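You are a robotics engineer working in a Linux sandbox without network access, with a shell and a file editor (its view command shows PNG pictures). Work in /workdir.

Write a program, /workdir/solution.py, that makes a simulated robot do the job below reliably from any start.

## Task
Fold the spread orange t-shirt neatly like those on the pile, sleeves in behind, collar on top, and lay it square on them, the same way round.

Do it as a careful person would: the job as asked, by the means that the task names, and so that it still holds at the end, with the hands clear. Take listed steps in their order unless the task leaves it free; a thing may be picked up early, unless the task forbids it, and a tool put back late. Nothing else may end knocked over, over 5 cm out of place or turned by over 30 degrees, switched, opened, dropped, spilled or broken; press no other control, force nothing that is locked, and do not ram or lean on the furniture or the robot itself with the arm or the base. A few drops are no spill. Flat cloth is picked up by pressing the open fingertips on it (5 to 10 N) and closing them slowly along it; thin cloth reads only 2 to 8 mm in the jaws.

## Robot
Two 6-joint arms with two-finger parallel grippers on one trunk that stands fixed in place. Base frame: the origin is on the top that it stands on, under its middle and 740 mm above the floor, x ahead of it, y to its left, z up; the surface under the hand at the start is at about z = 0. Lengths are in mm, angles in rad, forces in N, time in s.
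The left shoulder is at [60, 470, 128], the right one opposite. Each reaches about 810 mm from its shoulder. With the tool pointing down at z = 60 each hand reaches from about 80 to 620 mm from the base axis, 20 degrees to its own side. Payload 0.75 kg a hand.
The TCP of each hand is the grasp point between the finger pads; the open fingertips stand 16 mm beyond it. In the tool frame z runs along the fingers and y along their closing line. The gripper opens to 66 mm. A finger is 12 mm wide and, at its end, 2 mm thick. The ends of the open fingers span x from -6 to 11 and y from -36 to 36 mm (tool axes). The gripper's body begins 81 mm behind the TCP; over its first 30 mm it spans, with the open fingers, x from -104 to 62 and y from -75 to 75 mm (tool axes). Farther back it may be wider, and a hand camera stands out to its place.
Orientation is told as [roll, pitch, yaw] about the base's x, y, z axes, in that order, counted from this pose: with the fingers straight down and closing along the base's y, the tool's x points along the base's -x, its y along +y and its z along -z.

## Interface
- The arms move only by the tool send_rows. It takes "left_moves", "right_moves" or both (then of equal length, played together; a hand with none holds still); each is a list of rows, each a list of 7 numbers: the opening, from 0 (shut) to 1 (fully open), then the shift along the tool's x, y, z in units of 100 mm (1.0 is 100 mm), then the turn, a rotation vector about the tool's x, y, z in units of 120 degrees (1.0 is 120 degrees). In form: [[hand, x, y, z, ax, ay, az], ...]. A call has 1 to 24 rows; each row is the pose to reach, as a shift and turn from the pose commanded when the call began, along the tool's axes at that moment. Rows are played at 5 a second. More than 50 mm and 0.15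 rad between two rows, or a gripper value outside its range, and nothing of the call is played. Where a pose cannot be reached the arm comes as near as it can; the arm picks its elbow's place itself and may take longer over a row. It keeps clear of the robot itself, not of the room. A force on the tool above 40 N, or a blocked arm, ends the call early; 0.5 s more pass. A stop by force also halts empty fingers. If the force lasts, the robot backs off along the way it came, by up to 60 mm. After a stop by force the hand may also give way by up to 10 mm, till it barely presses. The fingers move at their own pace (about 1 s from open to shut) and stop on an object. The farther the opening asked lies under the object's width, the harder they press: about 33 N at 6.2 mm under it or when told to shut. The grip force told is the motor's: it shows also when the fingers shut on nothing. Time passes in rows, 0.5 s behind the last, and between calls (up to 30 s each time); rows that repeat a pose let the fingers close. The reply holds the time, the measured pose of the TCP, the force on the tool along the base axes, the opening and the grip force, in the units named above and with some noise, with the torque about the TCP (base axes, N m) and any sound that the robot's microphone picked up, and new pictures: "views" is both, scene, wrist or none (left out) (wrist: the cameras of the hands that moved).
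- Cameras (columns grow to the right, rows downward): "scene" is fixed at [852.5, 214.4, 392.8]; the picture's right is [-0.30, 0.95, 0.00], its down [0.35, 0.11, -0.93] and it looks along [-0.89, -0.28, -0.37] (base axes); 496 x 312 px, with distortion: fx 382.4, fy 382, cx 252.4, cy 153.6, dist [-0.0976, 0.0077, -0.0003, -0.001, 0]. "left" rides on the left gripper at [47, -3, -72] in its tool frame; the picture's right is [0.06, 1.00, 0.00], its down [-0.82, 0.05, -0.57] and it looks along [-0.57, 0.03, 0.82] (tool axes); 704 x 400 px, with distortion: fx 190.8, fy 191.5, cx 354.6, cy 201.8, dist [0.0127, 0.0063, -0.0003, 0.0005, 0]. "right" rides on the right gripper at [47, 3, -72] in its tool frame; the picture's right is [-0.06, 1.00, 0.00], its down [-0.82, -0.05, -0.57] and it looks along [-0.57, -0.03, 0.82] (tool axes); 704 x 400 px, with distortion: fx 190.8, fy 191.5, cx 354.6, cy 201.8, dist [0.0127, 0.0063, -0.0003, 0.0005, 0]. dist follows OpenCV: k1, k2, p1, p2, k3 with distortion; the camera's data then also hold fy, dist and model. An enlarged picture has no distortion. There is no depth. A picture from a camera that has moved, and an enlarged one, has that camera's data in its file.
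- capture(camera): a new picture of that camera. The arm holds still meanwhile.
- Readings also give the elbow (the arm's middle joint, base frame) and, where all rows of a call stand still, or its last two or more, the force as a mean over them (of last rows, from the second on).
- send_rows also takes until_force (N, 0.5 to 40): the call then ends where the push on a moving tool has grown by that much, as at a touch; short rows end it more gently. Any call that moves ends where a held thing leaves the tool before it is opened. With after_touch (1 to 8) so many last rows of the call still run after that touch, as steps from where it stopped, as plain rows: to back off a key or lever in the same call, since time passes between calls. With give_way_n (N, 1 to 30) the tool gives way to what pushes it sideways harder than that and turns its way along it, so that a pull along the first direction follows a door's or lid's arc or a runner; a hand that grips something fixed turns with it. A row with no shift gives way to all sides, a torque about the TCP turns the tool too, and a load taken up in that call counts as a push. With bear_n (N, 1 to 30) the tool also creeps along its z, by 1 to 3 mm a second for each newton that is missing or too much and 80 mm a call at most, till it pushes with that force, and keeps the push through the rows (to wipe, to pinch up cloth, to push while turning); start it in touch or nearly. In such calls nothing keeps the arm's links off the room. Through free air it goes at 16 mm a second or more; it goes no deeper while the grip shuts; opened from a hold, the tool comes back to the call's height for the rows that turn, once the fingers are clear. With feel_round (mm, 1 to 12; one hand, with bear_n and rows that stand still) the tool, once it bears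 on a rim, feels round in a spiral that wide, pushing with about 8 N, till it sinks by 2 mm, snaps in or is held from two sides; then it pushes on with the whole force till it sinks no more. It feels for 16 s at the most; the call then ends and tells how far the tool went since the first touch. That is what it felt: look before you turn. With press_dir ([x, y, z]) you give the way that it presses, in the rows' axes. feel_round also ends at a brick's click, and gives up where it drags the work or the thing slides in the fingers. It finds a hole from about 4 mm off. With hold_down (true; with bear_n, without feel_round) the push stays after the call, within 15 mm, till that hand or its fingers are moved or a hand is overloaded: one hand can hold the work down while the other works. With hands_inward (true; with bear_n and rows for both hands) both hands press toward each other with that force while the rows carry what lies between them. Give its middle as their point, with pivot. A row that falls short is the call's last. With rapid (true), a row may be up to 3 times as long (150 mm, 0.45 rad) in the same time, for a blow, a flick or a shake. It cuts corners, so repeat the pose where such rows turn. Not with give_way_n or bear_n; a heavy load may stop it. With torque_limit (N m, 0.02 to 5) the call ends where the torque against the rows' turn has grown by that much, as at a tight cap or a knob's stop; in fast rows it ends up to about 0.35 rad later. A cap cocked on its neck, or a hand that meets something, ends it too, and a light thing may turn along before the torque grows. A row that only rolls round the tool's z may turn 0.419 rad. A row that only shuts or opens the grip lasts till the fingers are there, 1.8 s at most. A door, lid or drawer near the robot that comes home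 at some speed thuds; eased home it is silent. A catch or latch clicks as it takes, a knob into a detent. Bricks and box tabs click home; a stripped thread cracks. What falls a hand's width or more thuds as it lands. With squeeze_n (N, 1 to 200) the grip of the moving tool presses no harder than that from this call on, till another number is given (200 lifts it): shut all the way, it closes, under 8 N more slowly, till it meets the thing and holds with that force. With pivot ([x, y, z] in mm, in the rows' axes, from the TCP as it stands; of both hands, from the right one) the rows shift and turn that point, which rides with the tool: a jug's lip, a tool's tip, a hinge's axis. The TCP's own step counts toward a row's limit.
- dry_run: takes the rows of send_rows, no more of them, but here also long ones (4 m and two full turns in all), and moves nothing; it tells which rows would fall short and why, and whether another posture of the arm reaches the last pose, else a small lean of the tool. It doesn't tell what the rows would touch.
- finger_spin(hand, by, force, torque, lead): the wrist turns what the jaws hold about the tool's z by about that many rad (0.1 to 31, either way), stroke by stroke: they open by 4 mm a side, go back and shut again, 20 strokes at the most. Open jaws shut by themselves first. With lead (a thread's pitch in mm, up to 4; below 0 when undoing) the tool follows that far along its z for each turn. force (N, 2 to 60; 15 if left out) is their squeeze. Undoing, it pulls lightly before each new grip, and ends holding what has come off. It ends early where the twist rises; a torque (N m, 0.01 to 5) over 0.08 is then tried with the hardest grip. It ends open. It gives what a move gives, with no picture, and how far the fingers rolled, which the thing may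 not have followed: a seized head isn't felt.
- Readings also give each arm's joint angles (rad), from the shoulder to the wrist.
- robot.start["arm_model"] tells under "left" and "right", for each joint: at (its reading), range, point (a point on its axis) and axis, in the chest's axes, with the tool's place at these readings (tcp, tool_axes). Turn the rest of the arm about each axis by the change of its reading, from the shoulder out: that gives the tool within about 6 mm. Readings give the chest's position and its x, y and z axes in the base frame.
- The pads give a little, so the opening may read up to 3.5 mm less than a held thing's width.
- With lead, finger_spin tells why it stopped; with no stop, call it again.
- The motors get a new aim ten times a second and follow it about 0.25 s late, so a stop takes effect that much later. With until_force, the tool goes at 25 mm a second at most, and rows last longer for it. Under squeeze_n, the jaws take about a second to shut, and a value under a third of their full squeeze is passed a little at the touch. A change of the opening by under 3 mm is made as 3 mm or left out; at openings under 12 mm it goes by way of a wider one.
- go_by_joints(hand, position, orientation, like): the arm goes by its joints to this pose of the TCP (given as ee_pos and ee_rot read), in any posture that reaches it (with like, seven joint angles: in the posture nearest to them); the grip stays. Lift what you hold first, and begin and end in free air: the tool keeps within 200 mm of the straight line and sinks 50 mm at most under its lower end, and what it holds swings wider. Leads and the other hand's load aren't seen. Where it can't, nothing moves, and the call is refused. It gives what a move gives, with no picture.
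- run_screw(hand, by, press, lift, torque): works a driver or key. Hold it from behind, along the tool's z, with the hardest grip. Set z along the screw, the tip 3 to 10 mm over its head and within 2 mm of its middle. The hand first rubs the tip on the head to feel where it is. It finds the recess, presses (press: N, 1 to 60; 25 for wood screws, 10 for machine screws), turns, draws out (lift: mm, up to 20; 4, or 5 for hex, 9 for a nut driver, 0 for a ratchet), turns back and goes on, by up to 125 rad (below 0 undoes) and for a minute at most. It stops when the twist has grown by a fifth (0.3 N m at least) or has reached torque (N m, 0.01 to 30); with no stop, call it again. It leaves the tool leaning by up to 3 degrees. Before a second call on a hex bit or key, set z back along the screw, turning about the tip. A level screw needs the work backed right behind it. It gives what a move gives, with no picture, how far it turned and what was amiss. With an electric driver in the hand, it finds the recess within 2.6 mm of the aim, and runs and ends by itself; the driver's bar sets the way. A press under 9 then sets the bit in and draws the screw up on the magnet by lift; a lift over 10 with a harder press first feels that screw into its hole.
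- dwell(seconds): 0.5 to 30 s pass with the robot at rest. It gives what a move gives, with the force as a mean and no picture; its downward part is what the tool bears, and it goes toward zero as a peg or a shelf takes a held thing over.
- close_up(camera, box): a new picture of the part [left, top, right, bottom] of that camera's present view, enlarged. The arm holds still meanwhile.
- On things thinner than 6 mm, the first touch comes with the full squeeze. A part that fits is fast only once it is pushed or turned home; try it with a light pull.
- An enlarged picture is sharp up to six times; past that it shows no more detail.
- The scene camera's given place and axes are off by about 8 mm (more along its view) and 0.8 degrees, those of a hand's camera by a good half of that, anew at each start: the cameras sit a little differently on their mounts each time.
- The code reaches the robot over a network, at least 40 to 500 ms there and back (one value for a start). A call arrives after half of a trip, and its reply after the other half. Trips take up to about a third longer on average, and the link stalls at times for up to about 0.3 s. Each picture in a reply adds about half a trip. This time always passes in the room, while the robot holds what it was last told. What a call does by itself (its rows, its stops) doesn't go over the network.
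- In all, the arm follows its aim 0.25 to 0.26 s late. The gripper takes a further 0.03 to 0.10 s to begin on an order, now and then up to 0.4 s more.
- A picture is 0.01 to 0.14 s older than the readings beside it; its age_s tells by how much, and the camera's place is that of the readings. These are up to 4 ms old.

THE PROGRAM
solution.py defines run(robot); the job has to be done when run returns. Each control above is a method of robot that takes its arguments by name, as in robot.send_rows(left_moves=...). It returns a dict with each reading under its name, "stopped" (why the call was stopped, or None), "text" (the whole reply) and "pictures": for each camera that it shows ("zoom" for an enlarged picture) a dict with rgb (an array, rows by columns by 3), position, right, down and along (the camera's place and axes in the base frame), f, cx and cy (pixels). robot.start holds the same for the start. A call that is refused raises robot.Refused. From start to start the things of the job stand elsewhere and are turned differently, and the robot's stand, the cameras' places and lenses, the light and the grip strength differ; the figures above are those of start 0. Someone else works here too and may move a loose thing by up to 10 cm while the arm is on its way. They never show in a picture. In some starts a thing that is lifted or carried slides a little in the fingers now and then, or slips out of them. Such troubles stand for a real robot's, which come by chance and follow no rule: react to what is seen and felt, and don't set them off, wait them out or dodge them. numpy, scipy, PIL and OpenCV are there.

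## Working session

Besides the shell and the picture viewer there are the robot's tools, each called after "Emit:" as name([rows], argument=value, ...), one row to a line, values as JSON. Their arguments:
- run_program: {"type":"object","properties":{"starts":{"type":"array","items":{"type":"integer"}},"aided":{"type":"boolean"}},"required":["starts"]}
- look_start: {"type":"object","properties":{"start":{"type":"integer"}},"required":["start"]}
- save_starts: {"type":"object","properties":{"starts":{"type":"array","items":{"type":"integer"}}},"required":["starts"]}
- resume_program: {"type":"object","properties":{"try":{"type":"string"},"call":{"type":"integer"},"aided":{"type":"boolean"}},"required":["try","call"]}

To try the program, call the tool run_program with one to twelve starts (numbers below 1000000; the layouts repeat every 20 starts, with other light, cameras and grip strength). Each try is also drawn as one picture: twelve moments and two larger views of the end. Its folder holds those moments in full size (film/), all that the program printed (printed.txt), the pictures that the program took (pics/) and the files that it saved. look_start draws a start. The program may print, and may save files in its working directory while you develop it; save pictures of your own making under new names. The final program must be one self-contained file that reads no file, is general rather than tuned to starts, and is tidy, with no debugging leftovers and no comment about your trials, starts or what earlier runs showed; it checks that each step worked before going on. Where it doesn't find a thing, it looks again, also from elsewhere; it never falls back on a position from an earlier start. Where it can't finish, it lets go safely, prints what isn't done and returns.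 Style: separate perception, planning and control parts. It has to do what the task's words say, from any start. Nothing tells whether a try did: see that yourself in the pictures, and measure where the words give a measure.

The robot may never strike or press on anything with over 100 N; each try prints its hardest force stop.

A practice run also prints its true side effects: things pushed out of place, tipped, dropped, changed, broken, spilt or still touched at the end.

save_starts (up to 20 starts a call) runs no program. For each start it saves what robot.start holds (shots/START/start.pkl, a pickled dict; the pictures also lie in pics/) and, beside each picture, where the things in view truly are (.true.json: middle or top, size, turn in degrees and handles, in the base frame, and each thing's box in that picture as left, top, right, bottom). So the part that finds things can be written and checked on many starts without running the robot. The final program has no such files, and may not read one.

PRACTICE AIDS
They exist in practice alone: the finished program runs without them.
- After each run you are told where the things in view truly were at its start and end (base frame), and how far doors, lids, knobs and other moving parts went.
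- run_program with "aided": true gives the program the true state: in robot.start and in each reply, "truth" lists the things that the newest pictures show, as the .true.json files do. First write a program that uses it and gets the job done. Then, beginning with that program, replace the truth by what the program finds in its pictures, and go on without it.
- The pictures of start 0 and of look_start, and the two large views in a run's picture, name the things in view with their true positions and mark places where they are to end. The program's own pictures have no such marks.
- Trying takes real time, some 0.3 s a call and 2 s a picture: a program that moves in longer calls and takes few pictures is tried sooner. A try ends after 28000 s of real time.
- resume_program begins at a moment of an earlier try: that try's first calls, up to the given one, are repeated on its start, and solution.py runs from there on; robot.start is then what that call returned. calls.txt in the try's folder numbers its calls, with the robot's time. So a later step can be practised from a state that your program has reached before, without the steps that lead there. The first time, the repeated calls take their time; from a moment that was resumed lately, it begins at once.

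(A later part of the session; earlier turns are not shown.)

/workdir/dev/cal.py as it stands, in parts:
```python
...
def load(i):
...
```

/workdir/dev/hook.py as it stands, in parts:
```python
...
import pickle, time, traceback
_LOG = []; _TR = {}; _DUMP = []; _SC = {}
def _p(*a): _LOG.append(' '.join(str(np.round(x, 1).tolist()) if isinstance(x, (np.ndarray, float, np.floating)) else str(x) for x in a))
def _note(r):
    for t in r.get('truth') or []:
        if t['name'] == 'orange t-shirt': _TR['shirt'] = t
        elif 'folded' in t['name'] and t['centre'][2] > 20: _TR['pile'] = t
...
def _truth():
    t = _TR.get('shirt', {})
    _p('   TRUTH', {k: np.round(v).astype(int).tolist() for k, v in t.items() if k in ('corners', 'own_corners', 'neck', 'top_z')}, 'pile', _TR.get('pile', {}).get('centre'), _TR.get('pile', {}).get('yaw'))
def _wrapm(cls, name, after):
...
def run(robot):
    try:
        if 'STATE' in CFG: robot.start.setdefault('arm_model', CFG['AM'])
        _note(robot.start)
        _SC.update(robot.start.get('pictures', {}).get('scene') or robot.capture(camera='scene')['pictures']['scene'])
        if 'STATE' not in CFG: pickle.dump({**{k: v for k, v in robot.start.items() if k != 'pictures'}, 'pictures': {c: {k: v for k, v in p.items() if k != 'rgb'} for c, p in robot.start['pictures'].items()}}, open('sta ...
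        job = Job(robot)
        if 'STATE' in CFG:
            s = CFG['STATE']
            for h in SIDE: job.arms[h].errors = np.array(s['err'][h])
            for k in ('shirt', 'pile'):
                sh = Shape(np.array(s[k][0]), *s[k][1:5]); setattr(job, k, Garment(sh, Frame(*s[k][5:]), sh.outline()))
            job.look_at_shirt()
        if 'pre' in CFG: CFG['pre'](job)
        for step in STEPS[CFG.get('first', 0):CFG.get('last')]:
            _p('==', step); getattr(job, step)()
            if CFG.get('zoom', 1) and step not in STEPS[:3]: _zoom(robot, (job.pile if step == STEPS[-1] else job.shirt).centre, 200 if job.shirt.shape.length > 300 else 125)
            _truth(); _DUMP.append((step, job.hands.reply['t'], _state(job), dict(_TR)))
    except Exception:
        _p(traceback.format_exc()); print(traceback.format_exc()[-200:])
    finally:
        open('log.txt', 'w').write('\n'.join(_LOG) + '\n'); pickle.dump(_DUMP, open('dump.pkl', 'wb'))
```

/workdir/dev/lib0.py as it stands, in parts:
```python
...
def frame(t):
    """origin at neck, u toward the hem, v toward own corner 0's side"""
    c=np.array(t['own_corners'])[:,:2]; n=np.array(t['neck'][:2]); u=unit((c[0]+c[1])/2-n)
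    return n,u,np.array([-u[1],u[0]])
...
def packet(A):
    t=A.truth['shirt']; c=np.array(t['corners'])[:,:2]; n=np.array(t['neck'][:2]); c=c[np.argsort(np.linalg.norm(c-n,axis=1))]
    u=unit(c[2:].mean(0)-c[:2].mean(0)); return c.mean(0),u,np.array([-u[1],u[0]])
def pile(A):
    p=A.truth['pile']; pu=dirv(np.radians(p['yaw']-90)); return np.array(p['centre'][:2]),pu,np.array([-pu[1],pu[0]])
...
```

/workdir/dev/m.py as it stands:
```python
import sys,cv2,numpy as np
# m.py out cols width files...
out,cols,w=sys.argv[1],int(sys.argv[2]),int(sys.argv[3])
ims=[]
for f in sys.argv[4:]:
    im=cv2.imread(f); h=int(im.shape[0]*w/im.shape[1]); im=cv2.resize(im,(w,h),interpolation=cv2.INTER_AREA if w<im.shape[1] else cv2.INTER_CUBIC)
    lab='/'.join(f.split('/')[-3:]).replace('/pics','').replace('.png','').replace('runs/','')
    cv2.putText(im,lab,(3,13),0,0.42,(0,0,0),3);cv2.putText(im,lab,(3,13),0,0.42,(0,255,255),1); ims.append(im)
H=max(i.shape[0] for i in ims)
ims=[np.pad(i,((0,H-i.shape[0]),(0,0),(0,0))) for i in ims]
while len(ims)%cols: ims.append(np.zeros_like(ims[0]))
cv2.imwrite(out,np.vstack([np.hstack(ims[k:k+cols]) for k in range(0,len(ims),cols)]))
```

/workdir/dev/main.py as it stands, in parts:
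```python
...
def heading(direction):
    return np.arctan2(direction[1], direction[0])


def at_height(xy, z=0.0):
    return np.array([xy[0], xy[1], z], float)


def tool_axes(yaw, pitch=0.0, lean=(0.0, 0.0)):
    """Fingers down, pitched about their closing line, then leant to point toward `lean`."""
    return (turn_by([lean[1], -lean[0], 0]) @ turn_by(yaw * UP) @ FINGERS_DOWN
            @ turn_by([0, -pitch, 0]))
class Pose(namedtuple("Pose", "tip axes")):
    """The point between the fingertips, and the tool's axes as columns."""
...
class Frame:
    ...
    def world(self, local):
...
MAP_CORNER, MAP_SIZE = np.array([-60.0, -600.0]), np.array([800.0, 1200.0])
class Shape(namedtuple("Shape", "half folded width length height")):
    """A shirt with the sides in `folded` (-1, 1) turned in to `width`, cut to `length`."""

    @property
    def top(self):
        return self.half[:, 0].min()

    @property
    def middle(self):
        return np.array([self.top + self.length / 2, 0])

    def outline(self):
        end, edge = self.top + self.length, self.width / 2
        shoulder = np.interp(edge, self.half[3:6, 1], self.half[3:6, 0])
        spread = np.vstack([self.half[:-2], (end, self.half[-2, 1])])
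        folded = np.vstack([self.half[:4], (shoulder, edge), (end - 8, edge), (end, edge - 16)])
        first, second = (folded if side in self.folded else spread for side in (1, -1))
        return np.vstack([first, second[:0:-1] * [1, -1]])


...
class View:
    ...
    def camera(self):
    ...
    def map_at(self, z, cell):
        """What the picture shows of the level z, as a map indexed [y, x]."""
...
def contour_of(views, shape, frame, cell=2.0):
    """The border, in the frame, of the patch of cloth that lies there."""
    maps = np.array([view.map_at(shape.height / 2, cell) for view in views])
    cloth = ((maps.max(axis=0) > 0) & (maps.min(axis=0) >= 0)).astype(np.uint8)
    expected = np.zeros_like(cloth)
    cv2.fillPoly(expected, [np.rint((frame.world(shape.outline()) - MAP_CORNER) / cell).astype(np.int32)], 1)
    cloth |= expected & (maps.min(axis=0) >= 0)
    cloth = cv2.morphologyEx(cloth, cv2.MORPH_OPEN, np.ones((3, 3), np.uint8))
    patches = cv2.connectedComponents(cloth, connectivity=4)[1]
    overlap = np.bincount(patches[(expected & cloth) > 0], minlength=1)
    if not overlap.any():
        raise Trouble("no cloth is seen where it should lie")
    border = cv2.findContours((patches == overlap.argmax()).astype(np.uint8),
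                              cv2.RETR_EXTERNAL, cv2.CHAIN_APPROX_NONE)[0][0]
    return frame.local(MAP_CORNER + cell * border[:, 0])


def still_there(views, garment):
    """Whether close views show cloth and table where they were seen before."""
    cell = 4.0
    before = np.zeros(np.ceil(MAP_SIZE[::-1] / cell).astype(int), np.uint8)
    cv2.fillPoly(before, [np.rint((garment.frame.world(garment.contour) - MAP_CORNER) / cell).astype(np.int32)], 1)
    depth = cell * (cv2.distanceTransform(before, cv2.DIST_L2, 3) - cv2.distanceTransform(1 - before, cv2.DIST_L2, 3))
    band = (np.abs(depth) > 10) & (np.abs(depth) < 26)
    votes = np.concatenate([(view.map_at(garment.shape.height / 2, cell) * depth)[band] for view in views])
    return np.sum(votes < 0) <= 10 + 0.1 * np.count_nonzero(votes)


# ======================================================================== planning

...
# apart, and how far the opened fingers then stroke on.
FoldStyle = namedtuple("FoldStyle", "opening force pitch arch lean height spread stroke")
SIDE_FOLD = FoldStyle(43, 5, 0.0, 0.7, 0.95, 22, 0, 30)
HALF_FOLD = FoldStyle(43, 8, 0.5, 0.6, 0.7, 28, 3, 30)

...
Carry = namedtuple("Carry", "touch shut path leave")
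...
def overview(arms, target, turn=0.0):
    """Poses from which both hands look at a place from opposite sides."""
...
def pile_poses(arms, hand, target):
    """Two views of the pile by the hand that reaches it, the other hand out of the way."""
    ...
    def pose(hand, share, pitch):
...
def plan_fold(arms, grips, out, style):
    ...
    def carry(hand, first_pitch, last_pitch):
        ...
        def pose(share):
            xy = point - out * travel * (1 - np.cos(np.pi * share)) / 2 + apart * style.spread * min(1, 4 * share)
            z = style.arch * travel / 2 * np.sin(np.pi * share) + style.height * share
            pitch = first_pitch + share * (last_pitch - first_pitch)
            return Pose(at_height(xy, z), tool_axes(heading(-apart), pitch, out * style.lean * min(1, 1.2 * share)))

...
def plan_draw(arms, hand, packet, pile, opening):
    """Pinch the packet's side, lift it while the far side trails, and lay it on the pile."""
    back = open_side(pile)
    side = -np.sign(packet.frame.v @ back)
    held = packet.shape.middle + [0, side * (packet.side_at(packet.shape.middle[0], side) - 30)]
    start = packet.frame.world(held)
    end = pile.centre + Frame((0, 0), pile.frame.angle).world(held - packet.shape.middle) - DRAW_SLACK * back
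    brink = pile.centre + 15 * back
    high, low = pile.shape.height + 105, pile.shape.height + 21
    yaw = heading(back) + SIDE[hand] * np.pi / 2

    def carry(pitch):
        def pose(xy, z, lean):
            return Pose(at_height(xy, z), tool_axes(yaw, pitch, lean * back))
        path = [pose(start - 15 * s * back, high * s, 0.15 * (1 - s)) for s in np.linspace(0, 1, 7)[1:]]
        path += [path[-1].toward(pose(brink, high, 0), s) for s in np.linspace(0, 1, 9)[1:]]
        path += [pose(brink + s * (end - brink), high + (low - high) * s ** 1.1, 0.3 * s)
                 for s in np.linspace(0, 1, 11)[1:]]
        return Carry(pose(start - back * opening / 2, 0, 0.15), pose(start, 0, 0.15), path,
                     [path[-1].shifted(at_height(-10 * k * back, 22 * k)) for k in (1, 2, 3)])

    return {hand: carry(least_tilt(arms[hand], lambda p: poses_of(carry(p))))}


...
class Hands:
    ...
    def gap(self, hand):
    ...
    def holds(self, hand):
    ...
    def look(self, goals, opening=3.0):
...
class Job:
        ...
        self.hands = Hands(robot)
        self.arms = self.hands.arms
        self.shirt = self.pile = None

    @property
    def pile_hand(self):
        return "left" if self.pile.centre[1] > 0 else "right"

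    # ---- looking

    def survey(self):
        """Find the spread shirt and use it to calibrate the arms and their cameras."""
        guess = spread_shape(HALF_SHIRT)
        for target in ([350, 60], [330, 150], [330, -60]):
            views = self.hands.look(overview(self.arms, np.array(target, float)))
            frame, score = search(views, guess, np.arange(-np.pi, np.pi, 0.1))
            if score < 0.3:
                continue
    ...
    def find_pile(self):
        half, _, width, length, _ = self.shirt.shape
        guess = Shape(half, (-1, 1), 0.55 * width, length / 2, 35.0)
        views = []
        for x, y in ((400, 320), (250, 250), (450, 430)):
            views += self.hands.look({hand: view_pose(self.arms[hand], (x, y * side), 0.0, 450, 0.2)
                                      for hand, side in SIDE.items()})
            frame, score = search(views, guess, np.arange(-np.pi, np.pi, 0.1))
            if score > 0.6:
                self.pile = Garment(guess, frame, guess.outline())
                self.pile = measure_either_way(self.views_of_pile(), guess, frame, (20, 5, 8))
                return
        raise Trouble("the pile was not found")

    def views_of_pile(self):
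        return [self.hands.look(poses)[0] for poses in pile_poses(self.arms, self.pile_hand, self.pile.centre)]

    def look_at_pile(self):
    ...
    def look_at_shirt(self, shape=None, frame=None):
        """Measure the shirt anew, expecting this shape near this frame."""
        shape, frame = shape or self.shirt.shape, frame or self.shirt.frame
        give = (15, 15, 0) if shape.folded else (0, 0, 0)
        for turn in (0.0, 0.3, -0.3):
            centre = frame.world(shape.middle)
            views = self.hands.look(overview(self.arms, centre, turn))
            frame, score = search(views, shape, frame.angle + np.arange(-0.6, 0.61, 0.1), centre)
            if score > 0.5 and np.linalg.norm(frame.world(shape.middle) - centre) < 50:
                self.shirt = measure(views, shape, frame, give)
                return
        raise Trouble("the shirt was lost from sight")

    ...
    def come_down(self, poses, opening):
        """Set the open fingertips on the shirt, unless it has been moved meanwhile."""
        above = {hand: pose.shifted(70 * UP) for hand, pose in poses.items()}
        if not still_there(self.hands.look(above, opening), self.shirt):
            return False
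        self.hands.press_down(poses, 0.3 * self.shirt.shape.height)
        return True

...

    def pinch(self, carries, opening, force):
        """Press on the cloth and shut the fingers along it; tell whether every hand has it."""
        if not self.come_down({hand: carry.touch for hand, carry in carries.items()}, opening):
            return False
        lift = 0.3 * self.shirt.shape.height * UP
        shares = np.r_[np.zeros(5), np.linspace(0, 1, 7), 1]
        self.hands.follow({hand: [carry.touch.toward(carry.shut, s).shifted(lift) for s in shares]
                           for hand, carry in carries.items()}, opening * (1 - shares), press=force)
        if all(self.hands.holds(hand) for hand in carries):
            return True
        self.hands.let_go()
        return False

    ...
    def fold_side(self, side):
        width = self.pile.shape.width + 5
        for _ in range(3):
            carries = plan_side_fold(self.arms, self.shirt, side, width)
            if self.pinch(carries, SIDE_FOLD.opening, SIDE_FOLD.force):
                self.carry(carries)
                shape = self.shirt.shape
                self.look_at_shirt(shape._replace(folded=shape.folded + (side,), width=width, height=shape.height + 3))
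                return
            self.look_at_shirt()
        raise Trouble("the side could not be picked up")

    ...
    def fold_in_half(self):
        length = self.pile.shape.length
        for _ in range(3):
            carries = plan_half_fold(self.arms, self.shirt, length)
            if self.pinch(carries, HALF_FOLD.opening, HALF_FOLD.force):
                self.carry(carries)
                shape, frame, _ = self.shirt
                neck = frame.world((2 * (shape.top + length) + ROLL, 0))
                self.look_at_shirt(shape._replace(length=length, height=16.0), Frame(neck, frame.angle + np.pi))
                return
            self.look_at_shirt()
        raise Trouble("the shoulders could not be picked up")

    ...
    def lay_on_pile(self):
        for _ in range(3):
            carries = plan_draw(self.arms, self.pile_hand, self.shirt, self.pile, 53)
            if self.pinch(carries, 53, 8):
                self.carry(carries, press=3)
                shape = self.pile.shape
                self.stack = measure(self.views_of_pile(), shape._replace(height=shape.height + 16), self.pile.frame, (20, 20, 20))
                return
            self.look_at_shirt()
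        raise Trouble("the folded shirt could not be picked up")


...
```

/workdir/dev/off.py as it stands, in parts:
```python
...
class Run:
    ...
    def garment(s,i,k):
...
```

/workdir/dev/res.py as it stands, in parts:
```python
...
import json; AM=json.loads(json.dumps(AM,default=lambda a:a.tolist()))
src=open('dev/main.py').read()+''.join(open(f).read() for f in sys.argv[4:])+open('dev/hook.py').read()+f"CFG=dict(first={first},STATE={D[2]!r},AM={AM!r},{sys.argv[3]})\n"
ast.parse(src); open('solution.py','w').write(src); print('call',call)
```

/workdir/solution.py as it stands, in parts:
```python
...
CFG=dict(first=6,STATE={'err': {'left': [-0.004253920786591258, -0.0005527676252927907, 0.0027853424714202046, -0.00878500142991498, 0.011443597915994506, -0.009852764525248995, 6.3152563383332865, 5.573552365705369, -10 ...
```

View /tmp/a.png

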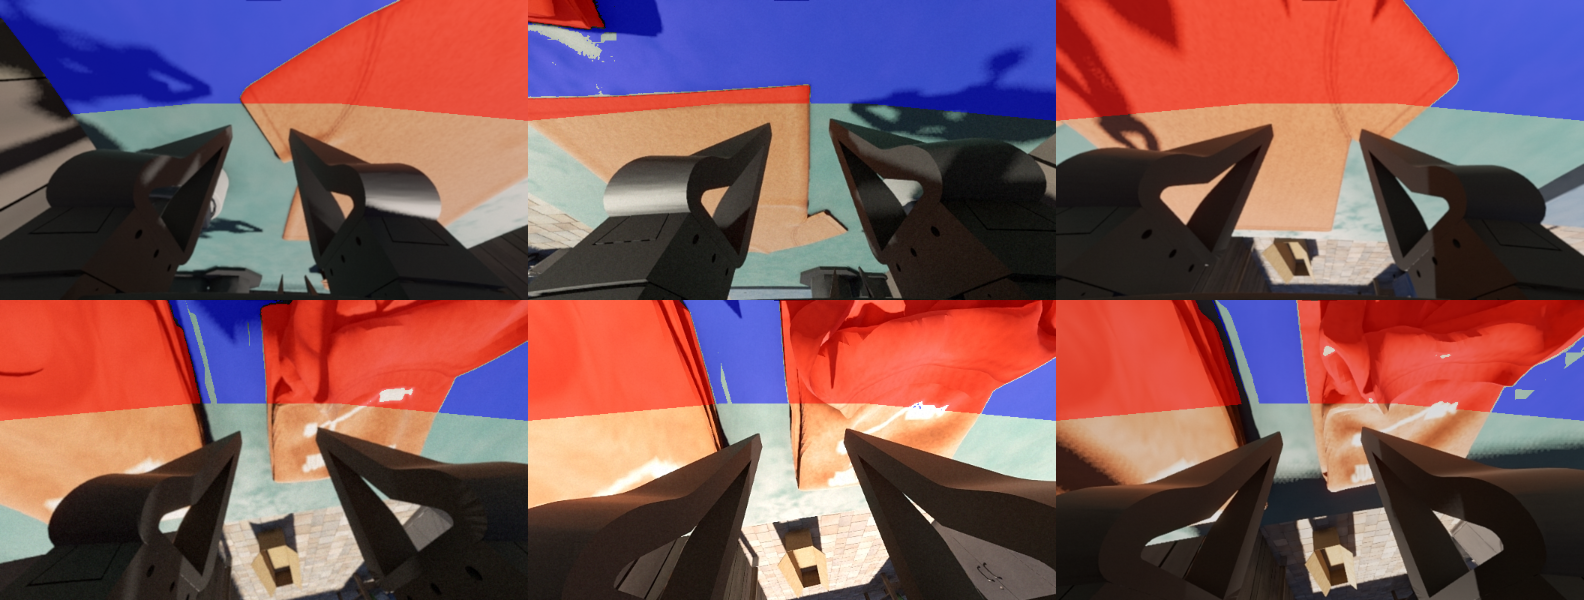

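```bash
cd /workdir; python3 - <<'E'
s=open('dev/main.py').read()
a=s.index("def still_there("); b=s.index("# ======================================================================== planning")
s=s[:a]+'''def fill(polygon, cell):
    """A map that is 1 inside the polygon."""
    inside = np.zeros(np.ceil(MAP_SIZE[::-1] / cell).astype(int), np.uint8)
    return cv2.fillPoly(inside, [np.rint((polygon - MAP_CORNER) / cell).astype(np.int32)], 1)


def still_there(views, garment, cell=4.0):
    """Whether close views show cloth just inside the garment's border and table just outside."""
    def band(region):
        depth = cell * cv2.distanceTransform(region, cv2.DIST_L2, 3)
        return (depth > 15) & (depth < 32)

    border = garment.frame.world(garment.contour)
    votes = []
    for view in views:
        place, seen = view.camera()[0], view.map_at(0, cell)
        top = place[:2] + (border - place[:2]) * place[2] / (place[2] - 2 * garment.shape.height)
        votes += [*seen[band(fill(border, cell))], *-seen[band(1 - (fill(border, cell) | fill(top, cell)))]]
    return votes.count(-1) <= 15 + 0.15 * np.count_nonzero(votes)


'''+s[b:]
s=s.replace('''    expected = np.zeros_like(cloth)
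    cv2.fillPoly(expected, [np.rint((frame.world(shape.outline()) - MAP_CORNER) / cell).astype(np.int32)], 1)
''','''    expected = fill(frame.world(shape.outline()), cell)
''')
s=s.replace('''FoldStyle = namedtuple("FoldStyle", "opening force pitch arch lean height spread stroke")
SIDE_FOLD = FoldStyle(43, 5, 0.0, 0.7, 0.95, 22, 0, 30)
HALF_FOLD = FoldStyle(43, 8, 0.5, 0.6, 0.7, 28, 3, 30)''','''FoldStyle = namedtuple("FoldStyle", "opening force pitch arch lean height spread stroke depth lean0 inset")
SIDE_FOLD = FoldStyle(43, 5, 0.0, 0.7, 0.95, 22, 0, 30, 0, 0, 0)
HALF_FOLD = FoldStyle(43, 8, 0.5, 0.6, 0.7, 28, 3, 30, 73, 0, 22)
DRAW = dict(opening=53, depth=30, lean=0.15, lean1=0.15, keep=1.0, force=8, least=6.5)''')
s=s.replace('''            return Pose(at_height(xy, z), tool_axes(heading(-apart), pitch, out * style.lean * min(1, 1.2 * share)))''',
'''            lean = np.interp(share, [0, 0.85], [-style.lean0, style.lean])
            return Pose(at_height(xy, z), tool_axes(heading(-apart), pitch, out * lean))''')
s=s.replace("packet.shape.middle[0], side) - 30)]","packet.shape.middle[0], side) - DRAW['depth'])]")
s=s.replace("    start = packet.frame.world(held)\n","    inner = packet.frame.world(held)\n    start = inner - back * opening * (1 - DRAW['keep'])\n")
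s=s.replace("high * s, 0.15 * (1 - s))","high * s, DRAW['lean1'] * (1 - s))")
s=s.replace("Carry(pose(start - back * opening / 2, 0, 0.15), pose(start, 0, 0.15), path,","Carry(pose(inner - back * opening / 2 * np.cos(DRAW['lean']), opening / 2 * np.sin(DRAW['lean']) - 4, DRAW['lean']), pose(start, 0, DRAW['lean1']), path,")
s=s.replace("0.3 * self.shirt.shape.height","self.pressed")
s=s.replace('''    # ---- looking
''','''    @property
    def pressed(self):
        """The shirt's thickness under a fingertip."""
        return min(0.3 * self.shirt.shape.height, 5.0)

    # ---- looking
''')
s=s.replace('''    def views_of_pile(self):
        return [self.hands.look(poses)[0] for poses in pile_poses(self.arms, self.pile_hand, self.pile.centre)]
''','''    def close_views(self, target):
        return [self.hands.look(poses)[0] for poses in pile_poses(self.arms, self.pile_hand, target)]
''').replace("self.views_of_pile()","self.close_views(self.pile.centre)")
s=s.replace('''        give = (15, 15, 0) if shape.folded else (0, 0, 0)
''','''        packet = shape.length < 1.5 * self.pile.shape.length
        give = (15, 15, 3 * packet) if shape.folded else (0, 0, 0)
''').replace("            views = self.hands.look(overview(self.arms, centre, turn))","            views = self.close_views(centre) if packet else self.hands.look(overview(self.arms, centre, turn))")
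s=s.replace("height=16.0","height=25.0")
s=s.replace("def pinch(self, carries, opening, force):","def pinch(self, carries, opening, force, least=0.9):").replace("if all(self.hands.holds(hand) for hand in carries):","if all(self.hands.gap(hand) > least for hand in carries):")
s=s.replace("self.pile, 53)","self.pile, DRAW['opening'])").replace("self.pinch(carries, 53, 8)","self.pinch(carries, DRAW['opening'], DRAW['force'], DRAW['least'] if _ < 2 else 1)")
s=s.replace("        length = self.pile.shape.length\n","        length = self.pile.shape.length - 5\n").replace("self.pile.shape.width + 5\n","self.pile.shape.width - 4\n")
open('dev/main.py','w').write(s)
h=open('dev/hook.py').read()
h=h.replace("        if 'pre' in CFG: CFG['pre'](job)\n","""        if 'VAR' in CFG:
            c = np.array(_TR['shirt']['own_corners'][0][:2]); lay = int(np.argmin(np.linalg.norm(np.array(_LAY) - c, axis=1)))
            CFG['SET'] = CFG['VAR'][lay]
        for name, kw in CFG.get('SET', {}).items():
            _p('SET', name, kw); o = globals()[name]
            globals()[name] = {**o, **kw} if isinstance(o, dict) else o._replace(**kw) if hasattr(o, '_replace') else kw
        if 'pre' in CFG: CFG['pre'](job)
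""")
import json,glob
L=[]
for n in range(20):
    for f in sorted(glob.glob(f'shots/{n}/pics/*.true.json')):
        t=json.load(open(f)); t=t if isinstance(t,list) else t['things']
        t=[x for x in t if x['name']=='orange t-shirt']
        if t: L.append(t[0]['own_corners'][0][:2]); break
h=h.replace("_LOG = [];",f"_LAY = {L}\n_LOG = [];"); print(L,len(L))
open('dev/hook.py','w').write(h)
E
cat > dev/mk.py <<'E'
import sys,ast
def mk(var,extra=''):
    src=open('/workdir/dev/main.py').read()+open('/workdir/dev/hook.py').read()+f"CFG=dict(VAR={ {k%20:v for k,v in var.items()}!r},{extra})\n"
    ast.parse(src); open('/workdir/solution.py','w').write(src); print(list(var))
E
cd dev; python3 - <<'E'
from mk import mk
H=[dict(depth=73,lean=1.0,height=32,stroke=40),dict(depth=62,lean=1.0,height=32,stroke=35),dict(depth=48,opening=56,lean=1.0,height=32,lean0=.08),dict(depth=40,opening=46,lean=.8,height=30,lean0=.08)]
D=[dict(lean=.2,lean1=.45,depth=35,keep=.8),dict(lean=.18,lean1=.35,depth=38,keep=0.1),dict(opening=64,lean=.15,lean1=.3,depth=48,keep=.5)]
S=[0,1,2,3,4,5,7,8,11,14,17,18]
mk({s:dict(HALF_FOLD=H[i%4],DRAW=D[i%3]) for i,s in enumerate(S)})
E
```

```text
[[608.0, 232.0], [574.0, 309.0], [594.0, 286.0], [577.0, 278.0], [605.0, 296.0], [577.0, 314.0], [623.0, 219.0], [542.0, 348.0], [611.0, 294.0], [539.0, 306.0], [581.0, 251.0], [572.0, 276.0], [605.0, 271.0], [551.0, 292.0], [615.0, 300.0], [564.0, 347.0], [584.0, 272.0], [609.0, 259.0], [609.0, 306.0], [578.0, 331.0]] 20
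[0, 1, 2, 3, 4, 5, 7, 8, 11, 14, 17, 18]
```

Emit:
run_program(starts=[0,1,2,3,4,5,7,8,11,14,17,18], aided=true)

```text
start 0: the program ran to its end; ended at 80 s after 26 calls; force stops 0; side effects: none; picture: runs/021_start0/film.png
truly, at the start (base frame, mm): orange t-shirt middle [374.0, 69.0, 2.0], its own corners (two of the hem, then the upper outer ends) [[608.0, 232.0, 2.0], [603.0, -101.0, 2.0], [255.0, -181.0, 3.0], [263.0, 323.0, 3.0]], the middle of its top edge [171.0, 72.0, 2.0], 100% lying open; folded orange t-shirt middle [437.0, -347.0, 31.0], turned 91.0 degrees; folded orange t-shirt middle [439.0, -350.0, 10.0], turned 89.0 degrees
truly, at the end (base frame, mm): orange t-shirt middle [315.0, 68.0, 4.0], its own corners (two of the hem, then the upper outer ends) [[466.0, -158.0, 2.0], [136.0, -132.0, 2.0], [70.0, 122.0, 2.0], [564.0, 194.0, 3.0]], the middle of its top edge [304.0, 252.0, 2.0], 97% lying open; folded orange t-shirt middle [437.0, -347.0, 31.0], turned 91.0 degrees; folded orange t-shirt middle [439.0, -350.0, 10.0], turned 89.0 degrees
ide
    self.fold_side(-1)
    ~~~~~~~~~~~~~~^^^^
  File "solution.py", line 805, in fold_side
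    raise Trouble("the side could not be picked up")
<run_path>.Trouble: the side could not be picked up

start 1: the program ran to its end; ended at 268 s after 104 calls; force stops 0; side effects: none; picture: runs/021_start1/film.png
truly, at the start (base frame, mm): orange t-shirt middle [364.0, 116.0, 2.0], its own corners (two of the hem, then the upper outer ends) [[574.0, 309.0, 2.0], [613.0, -22.0, 2.0], [280.0, -147.0, 3.0], [220.0, 354.0, 3.0]], the middle of its top edge [163.0, 93.0, 2.0], 100% lying open; folded orange t-shirt middle [437.0, -297.0, 31.0], turned 91.0 degrees; folded orange t-shirt middle [439.0, -300.0, 10.0], turned 89.0 degrees
truly, at the end (base frame, mm): orange t-shirt middle [444.0, -282.0, 52.0], its own corners (two of the hem, then the upper outer ends) [[508.0, -242.0, 53.0], [521.0, -304.0, 50.0], [464.0, -243.0, 66.0], [445.0, -248.0, 51.0]], the middle of its top edge [549.0, -265.0, 26.0], 26% lying open; folded orange t-shirt middle [438.0, -321.0, 31.0], turned 95.0 degrees; folded orange t-shirt middle [438.0, -311.0, 10.0], turned 90.0 degrees

start 2: the program ran to its end; ended at 113 s after 44 calls; force stops 0; side effects: crew tee is still touched; picture: runs/021_start2/film.png
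truly, at the start (base frame, mm): orange t-shirt middle [356.0, 129.0, 2.0], its own corners (two of the hem, then the upper outer ends) [[594.0, 286.0, 2.0], [580.0, -47.0, 2.0], [231.0, -118.0, 3.0], [252.0, 386.0, 3.0]], the middle of its top edge [153.0, 138.0, 2.0], 100% lying open; folded orange t-shirt middle [437.0, -297.0, 31.0], turned 91.0 degrees; folded orange t-shirt middle [439.0, -300.0, 10.0], turned 89.0 degrees
truly, at the end (base frame, mm): orange t-shirt middle [246.0, -12.0, 15.0], its own corners (two of the hem, then the upper outer ends) [[160.0, -31.0, 15.0], [148.0, 34.0, 12.0], [229.0, -45.0, 20.0], [237.0, -32.0, 5.0]], the middle of its top edge [192.0, -5.0, 37.0], 25% lying open; folded orange t-shirt middle [437.0, -297.0, 31.0], turned 91.0 degrees; folded orange t-shirt middle [439.0, -300.0, 10.0], turned 89.0 degrees
^^^^^^^^^^^^^^^
  File "solution.py", line 632, in _send
    raise Trouble(f"a move was cut short ({self.reply['stopped'] or 'out of reach'})")
<run_path>.Trouble: a move was cut short (out of reach)

start 3: the program ran to its end; ended at 178 s after 66 calls; force stops 0; side effects: none; picture: runs/021_start3/film.png
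truly, at the start (base frame, mm): orange t-shirt middle [341.0, 117.0, 2.0], its own corners (two of the hem, then the upper outer ends) [[577.0, 278.0, 2.0], [568.0, -55.0, 2.0], [219.0, -132.0, 3.0], [233.0, 372.0, 3.0]], the middle of its top edge [138.0, 122.0, 2.0], 100% lying open; folded orange t-shirt middle [437.0, -297.0, 31.0], turned 91.0 degrees; folded orange t-shirt middle [439.0, -300.0, 10.0], turned 89.0 degrees
truly, at the end (base frame, mm): orange t-shirt middle [442.0, -294.0, 55.0], its own corners (two of the hem, then the upper outer ends) [[355.0, -320.0, 52.0], [348.0, -252.0, 52.0], [422.0, -330.0, 57.0], [434.0, -289.0, 47.0]], the middle of its top edge [373.0, -278.0, 74.0], 25% lying open; folded orange t-shirt middle [437.0, -297.0, 31.0], turned 91.0 degrees; folded orange t-shirt middle [439.0, -300.0, 10.0], turned 89.0 degrees

start 4: the program ran to its end; ended at 124 s after 44 calls; force stops 0; side effects: crew tee is still touched; picture: runs/021_start4/film.png
truly, at the start (base frame, mm): orange t-shirt middle [351.0, 167.0, 2.0], its own corners (two of the hem, then the upper outer ends) [[605.0, 296.0, 2.0], [554.0, -33.0, 2.0], [198.0, -65.0, 3.0], [277.0, 434.0, 3.0]], the middle of its top edge [151.0, 198.0, 2.0], 100% lying open; folded orange t-shirt middle [437.0, -297.0, 31.0], turned 91.0 degrees; folded orange t-shirt middle [439.0, -300.0, 10.0], turned 89.0 degrees
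truly, at the end (base frame, mm): orange t-shirt middle [248.0, -6.0, 15.0], its own corners (two of the hem, then the upper outer ends) [[157.0, -39.0, 18.0], [151.0, 27.0, 15.0], [230.0, -44.0, 27.0], [243.0, -34.0, 5.0]], the middle of its top edge [220.0, 4.0, 43.0], 26% lying open; folded orange t-shirt middle [437.0, -297.0, 31.0], turned 91.0 degrees; folded orange t-shirt middle [439.0, -300.0, 10.0], turned 89.0 degrees
^^^^^^^^^^^^^^^
  File "solution.py", line 632, in _send
    raise Trouble(f"a move was cut short ({self.reply['stopped'] or 'out of reach'})")
<run_path>.Trouble: a move was cut short (out of reach)

start 5: the program ran to its end; ended at 212 s after 79 calls; force stops 0; side effects: none; picture: runs/021_start5/film.png
truly, at the start (base frame, mm): orange t-shirt middle [352.0, 139.0, 2.0], its own corners (two of the hem, then the upper outer ends) [[577.0, 314.0, 2.0], [590.0, -18.0, 2.0], [247.0, -118.0, 3.0], [227.0, 386.0, 3.0]], the middle of its top edge [149.0, 131.0, 2.0], 100% lying open; folded orange t-shirt middle [437.0, -297.0, 31.0], turned 91.0 degrees; folded orange t-shirt middle [439.0, -300.0, 10.0], turned 89.0 degrees
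truly, at the end (base frame, mm): orange t-shirt middle [435.0, -51.0, 13.0], its own corners (two of the hem, then the upper outer ends) [[339.0, -77.0, 17.0], [333.0, -14.0, 10.0], [431.0, -85.0, 19.0], [426.0, -62.0, 5.0]], the middle of its top edge [333.0, -71.0, 8.0], 27% lying open; folded orange t-shirt middle [437.0, -297.0, 31.0], turned 91.0 degrees; folded orange t-shirt middle [439.0, -300.0, 10.0], turned 89.0 degrees
^^^^^^^^^^^^^^^^^^^^^^^^^^^^^^^^^^^^^^^^^^^^^
  File "solution.py", line 762, in slide
    raise Trouble("the shirt does not slide into place")
<run_path>.Trouble: the shirt does not slide into place

start 7: the program ran to its end; ended at 213 s after 67 calls; force stops 0; side effects: none; picture: runs/021_start7/film.png
truly, at the start (base frame, mm): orange t-shirt middle [333.0, 154.0, 2.0], its own corners (two of the hem, then the upper outer ends) [[542.0, 348.0, 2.0], [583.0, 17.0, 2.0], [250.0, -110.0, 3.0], [188.0, 391.0, 3.0]], the middle of its top edge [132.0, 130.0, 2.0], 100% lying open; folded orange t-shirt middle [437.0, -297.0, 31.0], turned 91.0 degrees; folded orange t-shirt middle [439.0, -300.0, 10.0], turned 89.0 degrees
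truly, at the end (base frame, mm): orange t-shirt middle [446.0, -287.0, 54.0], its own corners (two of the hem, then the upper outer ends) [[354.0, -319.0, 55.0], [354.0, -250.0, 56.0], [430.0, -339.0, 55.0], [437.0, -303.0, 47.0]], the middle of its top edge [338.0, -298.0, 46.0], 28% lying open; folded orange t-shirt middle [437.0, -297.0, 31.0], turned 91.0 degrees; folded orange t-shirt middle [439.0, -300.0, 10.0], turned 89.0 degrees

start 8: the program ran to its end; ended at 215 s after 69 calls; force stops 0; side effects: none; picture: runs/021_start8/film.png
truly, at the start (base frame, mm): orange t-shirt middle [385.0, 120.0, 2.0], its own corners (two of the hem, then the upper outer ends) [[611.0, 294.0, 2.0], [622.0, -39.0, 2.0], [278.0, -136.0, 3.0], [262.0, 368.0, 3.0]], the middle of its top edge [182.0, 113.0, 2.0], 100% lying open; folded orange t-shirt middle [437.0, -297.0, 31.0], turned 91.0 degrees; folded orange t-shirt middle [439.0, -300.0, 10.0], turned 89.0 degrees
truly, at the end (base frame, mm): orange t-shirt middle [424.0, -40.0, 14.0], its own corners (two of the hem, then the upper outer ends) [[509.0, -23.0, 18.0], [502.0, -84.0, 9.0], [453.0, -8.0, 22.0], [421.0, -8.0, 10.0]], the middle of its top edge [464.0, -51.0, 27.0], 25% lying open; folded orange t-shirt middle [437.0, -297.0, 31.0], turned 91.0 degrees; folded orange t-shirt middle [439.0, -300.0, 10.0], turned 89.0 degrees
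^^^^^^^^^^^^^^^^^^^^^^^^^^^^^^^^^^^^^^^^^^^^^
  File "solution.py", line 762, in slide
    raise Trouble("the shirt does not slide into place")
<run_path>.Trouble: the shirt does not slide into place

start 11: the program ran to its end; ended at 113 s after 45 calls; force stops 0; side effects: crew tee is still touched; picture: runs/021_start11/film.png
truly, at the start (base frame, mm): orange t-shirt middle [345.0, 103.0, 2.0], its own corners (two of the hem, then the upper outer ends) [[572.0, 276.0, 2.0], [581.0, -57.0, 2.0], [237.0, -153.0, 3.0], [223.0, 352.0, 3.0]], the middle of its top edge [142.0, 97.0, 2.0], 100% lying open; folded orange t-shirt middle [437.0, -297.0, 31.0], turned 91.0 degrees; folded orange t-shirt middle [439.0, -300.0, 10.0], turned 89.0 degrees
truly, at the end (base frame, mm): orange t-shirt middle [236.0, -7.0, 16.0], its own corners (two of the hem, then the upper outer ends) [[146.0, -30.0, 16.0], [146.0, 34.0, 13.0], [213.0, -40.0, 22.0], [238.0, -46.0, 8.0]], the middle of its top edge [190.0, 2.0, 38.0], 25% lying open; folded orange t-shirt middle [437.0, -297.0, 31.0], turned 91.0 degrees; folded orange t-shirt middle [439.0, -300.0, 10.0], turned 89.0 degrees
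^^^^^^^^^^^^^^^
  File "solution.py", line 632, in _send
    raise Trouble(f"a move was cut short ({self.reply['stopped'] or 'out of reach'})")
<run_path>.Trouble: a move was cut short (out of reach)

start 14: the program ran to its end; ended at 116 s after 44 calls; force stops 0; side effects: crew tee is still touched; picture: runs/021_start14/film.png
truly, at the start (base frame, mm): orange t-shirt middle [367.0, 160.0, 2.0], its own corners (two of the hem, then the upper outer ends) [[615.0, 300.0, 2.0], [579.0, -31.0, 2.0], [225.0, -79.0, 3.0], [281.0, 423.0, 3.0]], the middle of its top edge [165.0, 182.0, 2.0], 100% lying open; folded orange t-shirt middle [437.0, -297.0, 31.0], turned 91.0 degrees; folded orange t-shirt middle [439.0, -300.0, 10.0], turned 89.0 degrees
truly, at the end (base frame, mm): orange t-shirt middle [248.0, -5.0, 16.0], its own corners (two of the hem, then the upper outer ends) [[165.0, -25.0, 15.0], [161.0, 18.0, 11.0], [229.0, -41.0, 13.0], [198.0, 15.0, 6.0]], the middle of its top edge [214.0, 3.0, 41.0], 23% lying open; folded orange t-shirt middle [437.0, -297.0, 31.0], turned 91.0 degrees; folded orange t-shirt middle [439.0, -300.0, 10.0], turned 89.0 degrees
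^^^^^^^^^^^^^^^
  File "solution.py", line 632, in _send
    raise Trouble(f"a move was cut short ({self.reply['stopped'] or 'out of reach'})")
<run_path>.Trouble: a move was cut short (out of reach)

start 17: the program ran to its end; ended at 123 s after 44 calls; force stops 0; side effects: crew tee is still touched; picture: runs/021_start17/film.png
truly, at the start (base frame, mm): orange t-shirt middle [362.0, 118.0, 2.0], its own corners (two of the hem, then the upper outer ends) [[609.0, 259.0, 2.0], [575.0, -72.0, 2.0], [222.0, -122.0, 3.0], [274.0, 380.0, 3.0]], the middle of its top edge [160.0, 138.0, 2.0], 100% lying open; folded orange t-shirt middle [437.0, -297.0, 31.0], turned 91.0 degrees; folded orange t-shirt middle [439.0, -300.0, 10.0], turned 89.0 degrees
truly, at the end (base frame, mm): orange t-shirt middle [248.0, -14.0, 15.0], its own corners (two of the hem, then the upper outer ends) [[162.0, -45.0, 17.0], [153.0, 21.0, 12.0], [232.0, -53.0, 21.0], [266.0, -38.0, 10.0]], the middle of its top edge [144.0, -20.0, 33.0], 26% lying open; folded orange t-shirt middle [437.0, -297.0, 31.0], turned 91.0 degrees; folded orange t-shirt middle [439.0, -300.0, 10.0], turned 89.0 degrees
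^^^^^^^^^^^^^^^
  File "solution.py", line 632, in _send
    raise Trouble(f"a move was cut short ({self.reply['stopped'] or 'out of reach'})")
<run_path>.Trouble: a move was cut short (out of reach)

start 18: the program ran to its end; ended at 192 s after 65 calls; force stops 0; side effects: none; picture: runs/021_start18/film.png
truly, at the start (base frame, mm): orange t-shirt middle [374.0, 144.0, 2.0], its own corners (two of the hem, then the upper outer ends) [[609.0, 306.0, 2.0], [602.0, -27.0, 2.0], [254.0, -106.0, 3.0], [264.0, 399.0, 3.0]], the middle of its top edge [171.0, 148.0, 2.0], 100% lying open; folded orange t-shirt middle [437.0, -297.0, 31.0], turned 91.0 degrees; folded orange t-shirt middle [439.0, -300.0, 10.0], turned 89.0 degrees
truly, at the end (base frame, mm): orange t-shirt middle [433.0, -288.0, 55.0], its own corners (two of the hem, then the upper outer ends) [[356.0, -315.0, 51.0], [340.0, -255.0, 55.0], [416.0, -319.0, 55.0], [377.0, -293.0, 46.0]], the middle of its top edge [420.0, -291.0, 71.0], 25% lying open; folded orange t-shirt middle [437.0, -297.0, 31.0], turned 91.0 degrees; folded orange t-shirt middle [439.0, -300.0, 10.0], turned 89.0 degrees
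```

```bash
cd /workdir; for s in 2 4 11 14 17; do grep -B2 ">>.*reach" runs/021_start$s/log.txt | cut -c1-260 | tail -3; done; echo; grep -A200 "== turn_across" runs/021_start0/log.txt | grep -E " P |still|measure|TRUTH" | cut -c1-200; for s in 1 8; do grep -A12 "== find_pile" runs/021_start$s/log.txt | grep measure; done; grep -A200 "== bring" runs/021_start5/log.txt | grep -E "still|measure" | cut -c1-150
```

```text
  113.2 l 7 - [163.3, 63.2, 35.2] err [-0.0, -0.0, -0.0] F [0.9, 1.1, 0.5] gap 31.7 
  113.2 r 7 - [164.1, -96.9, 31.3] err [0.0, 0.0, -0.0] F [-0.2, -1.6, 1.4] gap 31.7 
   >> left hand out of reach, approached as far as the arm can: row 5 (row 5: the arm would meet the robot's body; short by 4.0 mm and 0.0 rad)
  123.7 l 7 - [170.5, 67.3, 31.8] err [0.0, 0.0, -0.0] F [0.1, 2.3, 1.6] gap 31.5 
  123.7 r 7 - [169.6, -86.1, 32.2] err [-0.0, 0.0, -0.0] F [1.1, -1.0, 0.8] gap 32.4 
   >> left hand out of reach, approached as far as the arm can: row 4 (row 4: the arm would meet the robot's body; short by 4.0 mm and 0.0 rad)
  112.9 l 7 - [152.7, 68.6, 31.7] err [0.0, 0.0, 0.0] F [1.1, 2.9, 1.1] gap 32.0 
  112.9 r 7 - [134.1, -81.7, 33.4] err [0.0, 0.0, -0.0] F [0.2, -1.5, 1.4] gap 31.7 
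   >> left hand out of reach, approached as far as the arm can: row 5 (row 5: the arm would meet the robot's body; short by 22.0 mm and 0.017 rad)
  115.5 l 7 - [159.9, 60.5, 31.6] err [-0.0, 0.0, 0.0] F [0.9, 2.2, 0.3] gap 31.8 
  115.5 r 7 - [154.4, -87.7, 32.0] err [0.0, -0.0, 0.0] F [0.4, -1.7, 0.8] gap 32.2 
   >> left hand out of reach, approached as far as the arm can: row 5 (row 5: the arm would meet the robot's body; short by 13.0 mm and 0.0 rad)
  123.3 l 7 - [162.7, 61.5, 33.7] err [0.0, 0.0, -0.0] F [1.1, 3.3, 1.7] gap 32.0 
  123.3 r 7 - [157.0, -89.0, 33.5] err [-0.0, -0.0, 0.0] F [1.1, -2.9, 1.3] gap 32.4 
   >> left hand out of reach, approached as far as the arm can: row 5 (row 5: the arm would meet the robot's body; short by 12.0 mm and 0.0 rad)

still_there True cpu 0.0
  45.6 l 24 P [442.5, 140.9, 0.8] err [2.9, -0.9, 2.2] F [-3.0, 3.0, 4.7] gap 65.9 
  45.6 r 24 P [197.5, -11.7, 0.7] err [13.0, -1.1, 1.6] F [1.0, -4.7, 10.2] gap 65.9 
measure c [319.8  39.1] neck [296.4 247.6] a -83.6 WLH [332.  451.1   2.5] misfit 22.4 ext [ -15. -247.] [437. 263.] cpu 0.1
still_there True cpu 0.0
  57.4 l 8 P [442.5, 140.9, 0.8] err [-3.7, -1.5, 2.8] F [-3.2, 1.8, 0.3] gap 65.9 
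  57.4 r 8 P [197.5, -11.7, 0.8] err [4.3, -0.4, 1.4] F [-0.5, -3.6, 2.1] gap 65.6 
measure c [317.2  60.1] neck [316. 270.] a -89.7 WLH [332.  451.1   2.5] misfit 40.9 ext [ -14. -243.] [436. 262.] cpu 0.2
   TRUTH {'corners': [[248, 259, 2], [136, -132, 2], [466, -158, 2], [572, 185, 3]], 'top_z': 32, 'own_corners': [[466, -158, 2], [136, -132, 2], [70, 122, 2], [564, 194, 3]], 'neck': [304, 252, 2]} p
still_there False cpu 0.0
measure c [317.3  61.6] neck [317.5 271.4] a -90.0 WLH [332.  451.1   2.5] misfit 42.8 ext [ -15. -243.] [436. 263.] cpu 0.1
still_there False cpu 0.0
measure c [317.2  61.2] neck [316.9 271.1] a -89.9 WLH [332.  451.1   2.5] misfit 41.8 ext [ -13. -243.] [435. 261.] cpu 0.1
still_there False cpu 0.0
measure c [318.   64.6] neck [320.2 274.4] a -90.6 WLH [332.  451.1   2.5] misfit 43.5 ext [ -14. -244.] [436. 261.] cpu 0.1
measure c [ 440.9 -291.7] neck [ 543. -288.] a -177.9 WLH [182.1 234.6  27. ] misfit 7.8 ext [-13. -95.] [225.  97.] cpu 0.1
measure c [ 429.4 -292.3] neck [ 326.1 -296. ] a 2.1 WLH [183.1 237.3  24.7] misfit 6.3 ext [-14. -97.] [229.  95.] cpu 0.1
measure c [ 441.  -303.2] neck [ 540.3 -300.2] a -178.3 WLH [179.8 230.5  32.2] misfit 7.2 ext [-14. -94.] [220.  97.] cpu 0.1
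measure c [ 430.6 -303.6] neck [ 332.3 -306.5] a 1.7 WLH [179.3 228.7  33.1] misfit 6.6 ext [-15. -97.] [218.  94.] cpu 0.1
measure c [ 434.5 -298.2] neck [ 338.6 -301.2] a 1.8 WLH [185.9 223.4  28.7] misfit 13.8 ext [ -22. -104.] [216. 102.] cpu 0.1
still_there True cpu 0.0
measure c [389.7 -38.5] neck [294.4 -45.3] a 4.1 WLH [188.1 222.5  22.9] misfit 9.6 ext [-11. -97.] [212. 100.] cpu 0.1
still_there True cpu 0.0
measure c [413.3 -46.7] neck [317.7 -55.8] a 5.5 WLH [187.9 223.6  22.2] misfit 10.0 ext [-11. -99.] [214. 100.] cpu 0.1
still_there True cpu 0.0
measure c [418.3 -49.2] neck [323.2 -59.1] a 5.9 WLH [188.9 222.7  21.3] misfit 9.3 ext [ -10. -100.] [213.  99.] cpu 0.1
still_there True cpu 0.0
measure c [418.1 -49.7] neck [322.7 -58.8] a 5.5 WLH [189.1 223.2  21.9] misfit 8.6 ext [ -10. -101.] [213. 100.] cpu 0.2
```

```bash
cd /workdir; for s in 1 3 7 18; do echo "-- $s"; grep -A70 "== lay_on" runs/021_start$s/log.txt | grep -E " 13 P |False|r 5 -" | head -7| cut -c1-150; done; f=""; for s in 1 5 8 3 7 18; do f="$f $(ls runs/021_start$s/pics/*zoom*.png | sed -n '4p')"; done;  for s in 3 7 18; do f="$f $(ls runs/021_start$s/pics/*zoom*.png | tail -1)"; done; python3 dev/m.py /tmp/a.png 3 520 $f
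```

```text
-- 1
  214.1 r 13 P [438.1, -158.6, 5.0] err [-1.8, 11.5, 0.0] F [2.2, 2.4, 8.5] gap 5.5 
  232.9 r 13 P [434.5, -174.8, 5.0] err [-1.2, 10.5, 0.0] F [2.6, 3.9, 7.4] gap 5.5 
  251.6 r 13 P [435.9, -191.5, 5.0] err [-0.4, 10.2, 0.2] F [0.9, 4.1, 7.8] gap 5.9 
  253.2 r 5 - [436.3, -204.0, 110.0] err [0.1, -1.3, -13.5] F [0.0, 0.2, -2.4] gap 5.9 
-- 3
  156.8 r 13 P [422.8, -122.0, 5.0] err [3.3, 0.7, 0.0] F [0.8, -0.7, 7.9] gap 6.7 
  158.4 r 5 - [423.1, -134.5, 112.2] err [0.4, 0.3, -4.3] F [-1.1, -1.5, -1.9] gap 5.2 
-- 7
  192.3 r 13 P [430.0, -117.9, 5.0] err [3.9, 1.6, 0.1] F [2.1, 0.8, 8.1] gap 7.4 
  194.3 r 5 - [430.3, -130.4, 107.3] err [1.5, -0.4, -0.6] F [-3.3, -2.6, -0.6] gap 6.9 
-- 18
  173.4 r 13 P [417.8, -126.5, 5.0] err [-1.3, 7.8, 3.0] F [1.4, 2.7, 8.5] gap 8.5 
  175.3 r 5 - [418.5, -139.0, 109.8] err [0.1, -0.7, -12.2] F [0.4, 1.3, -2.0] gap 7.8 
```

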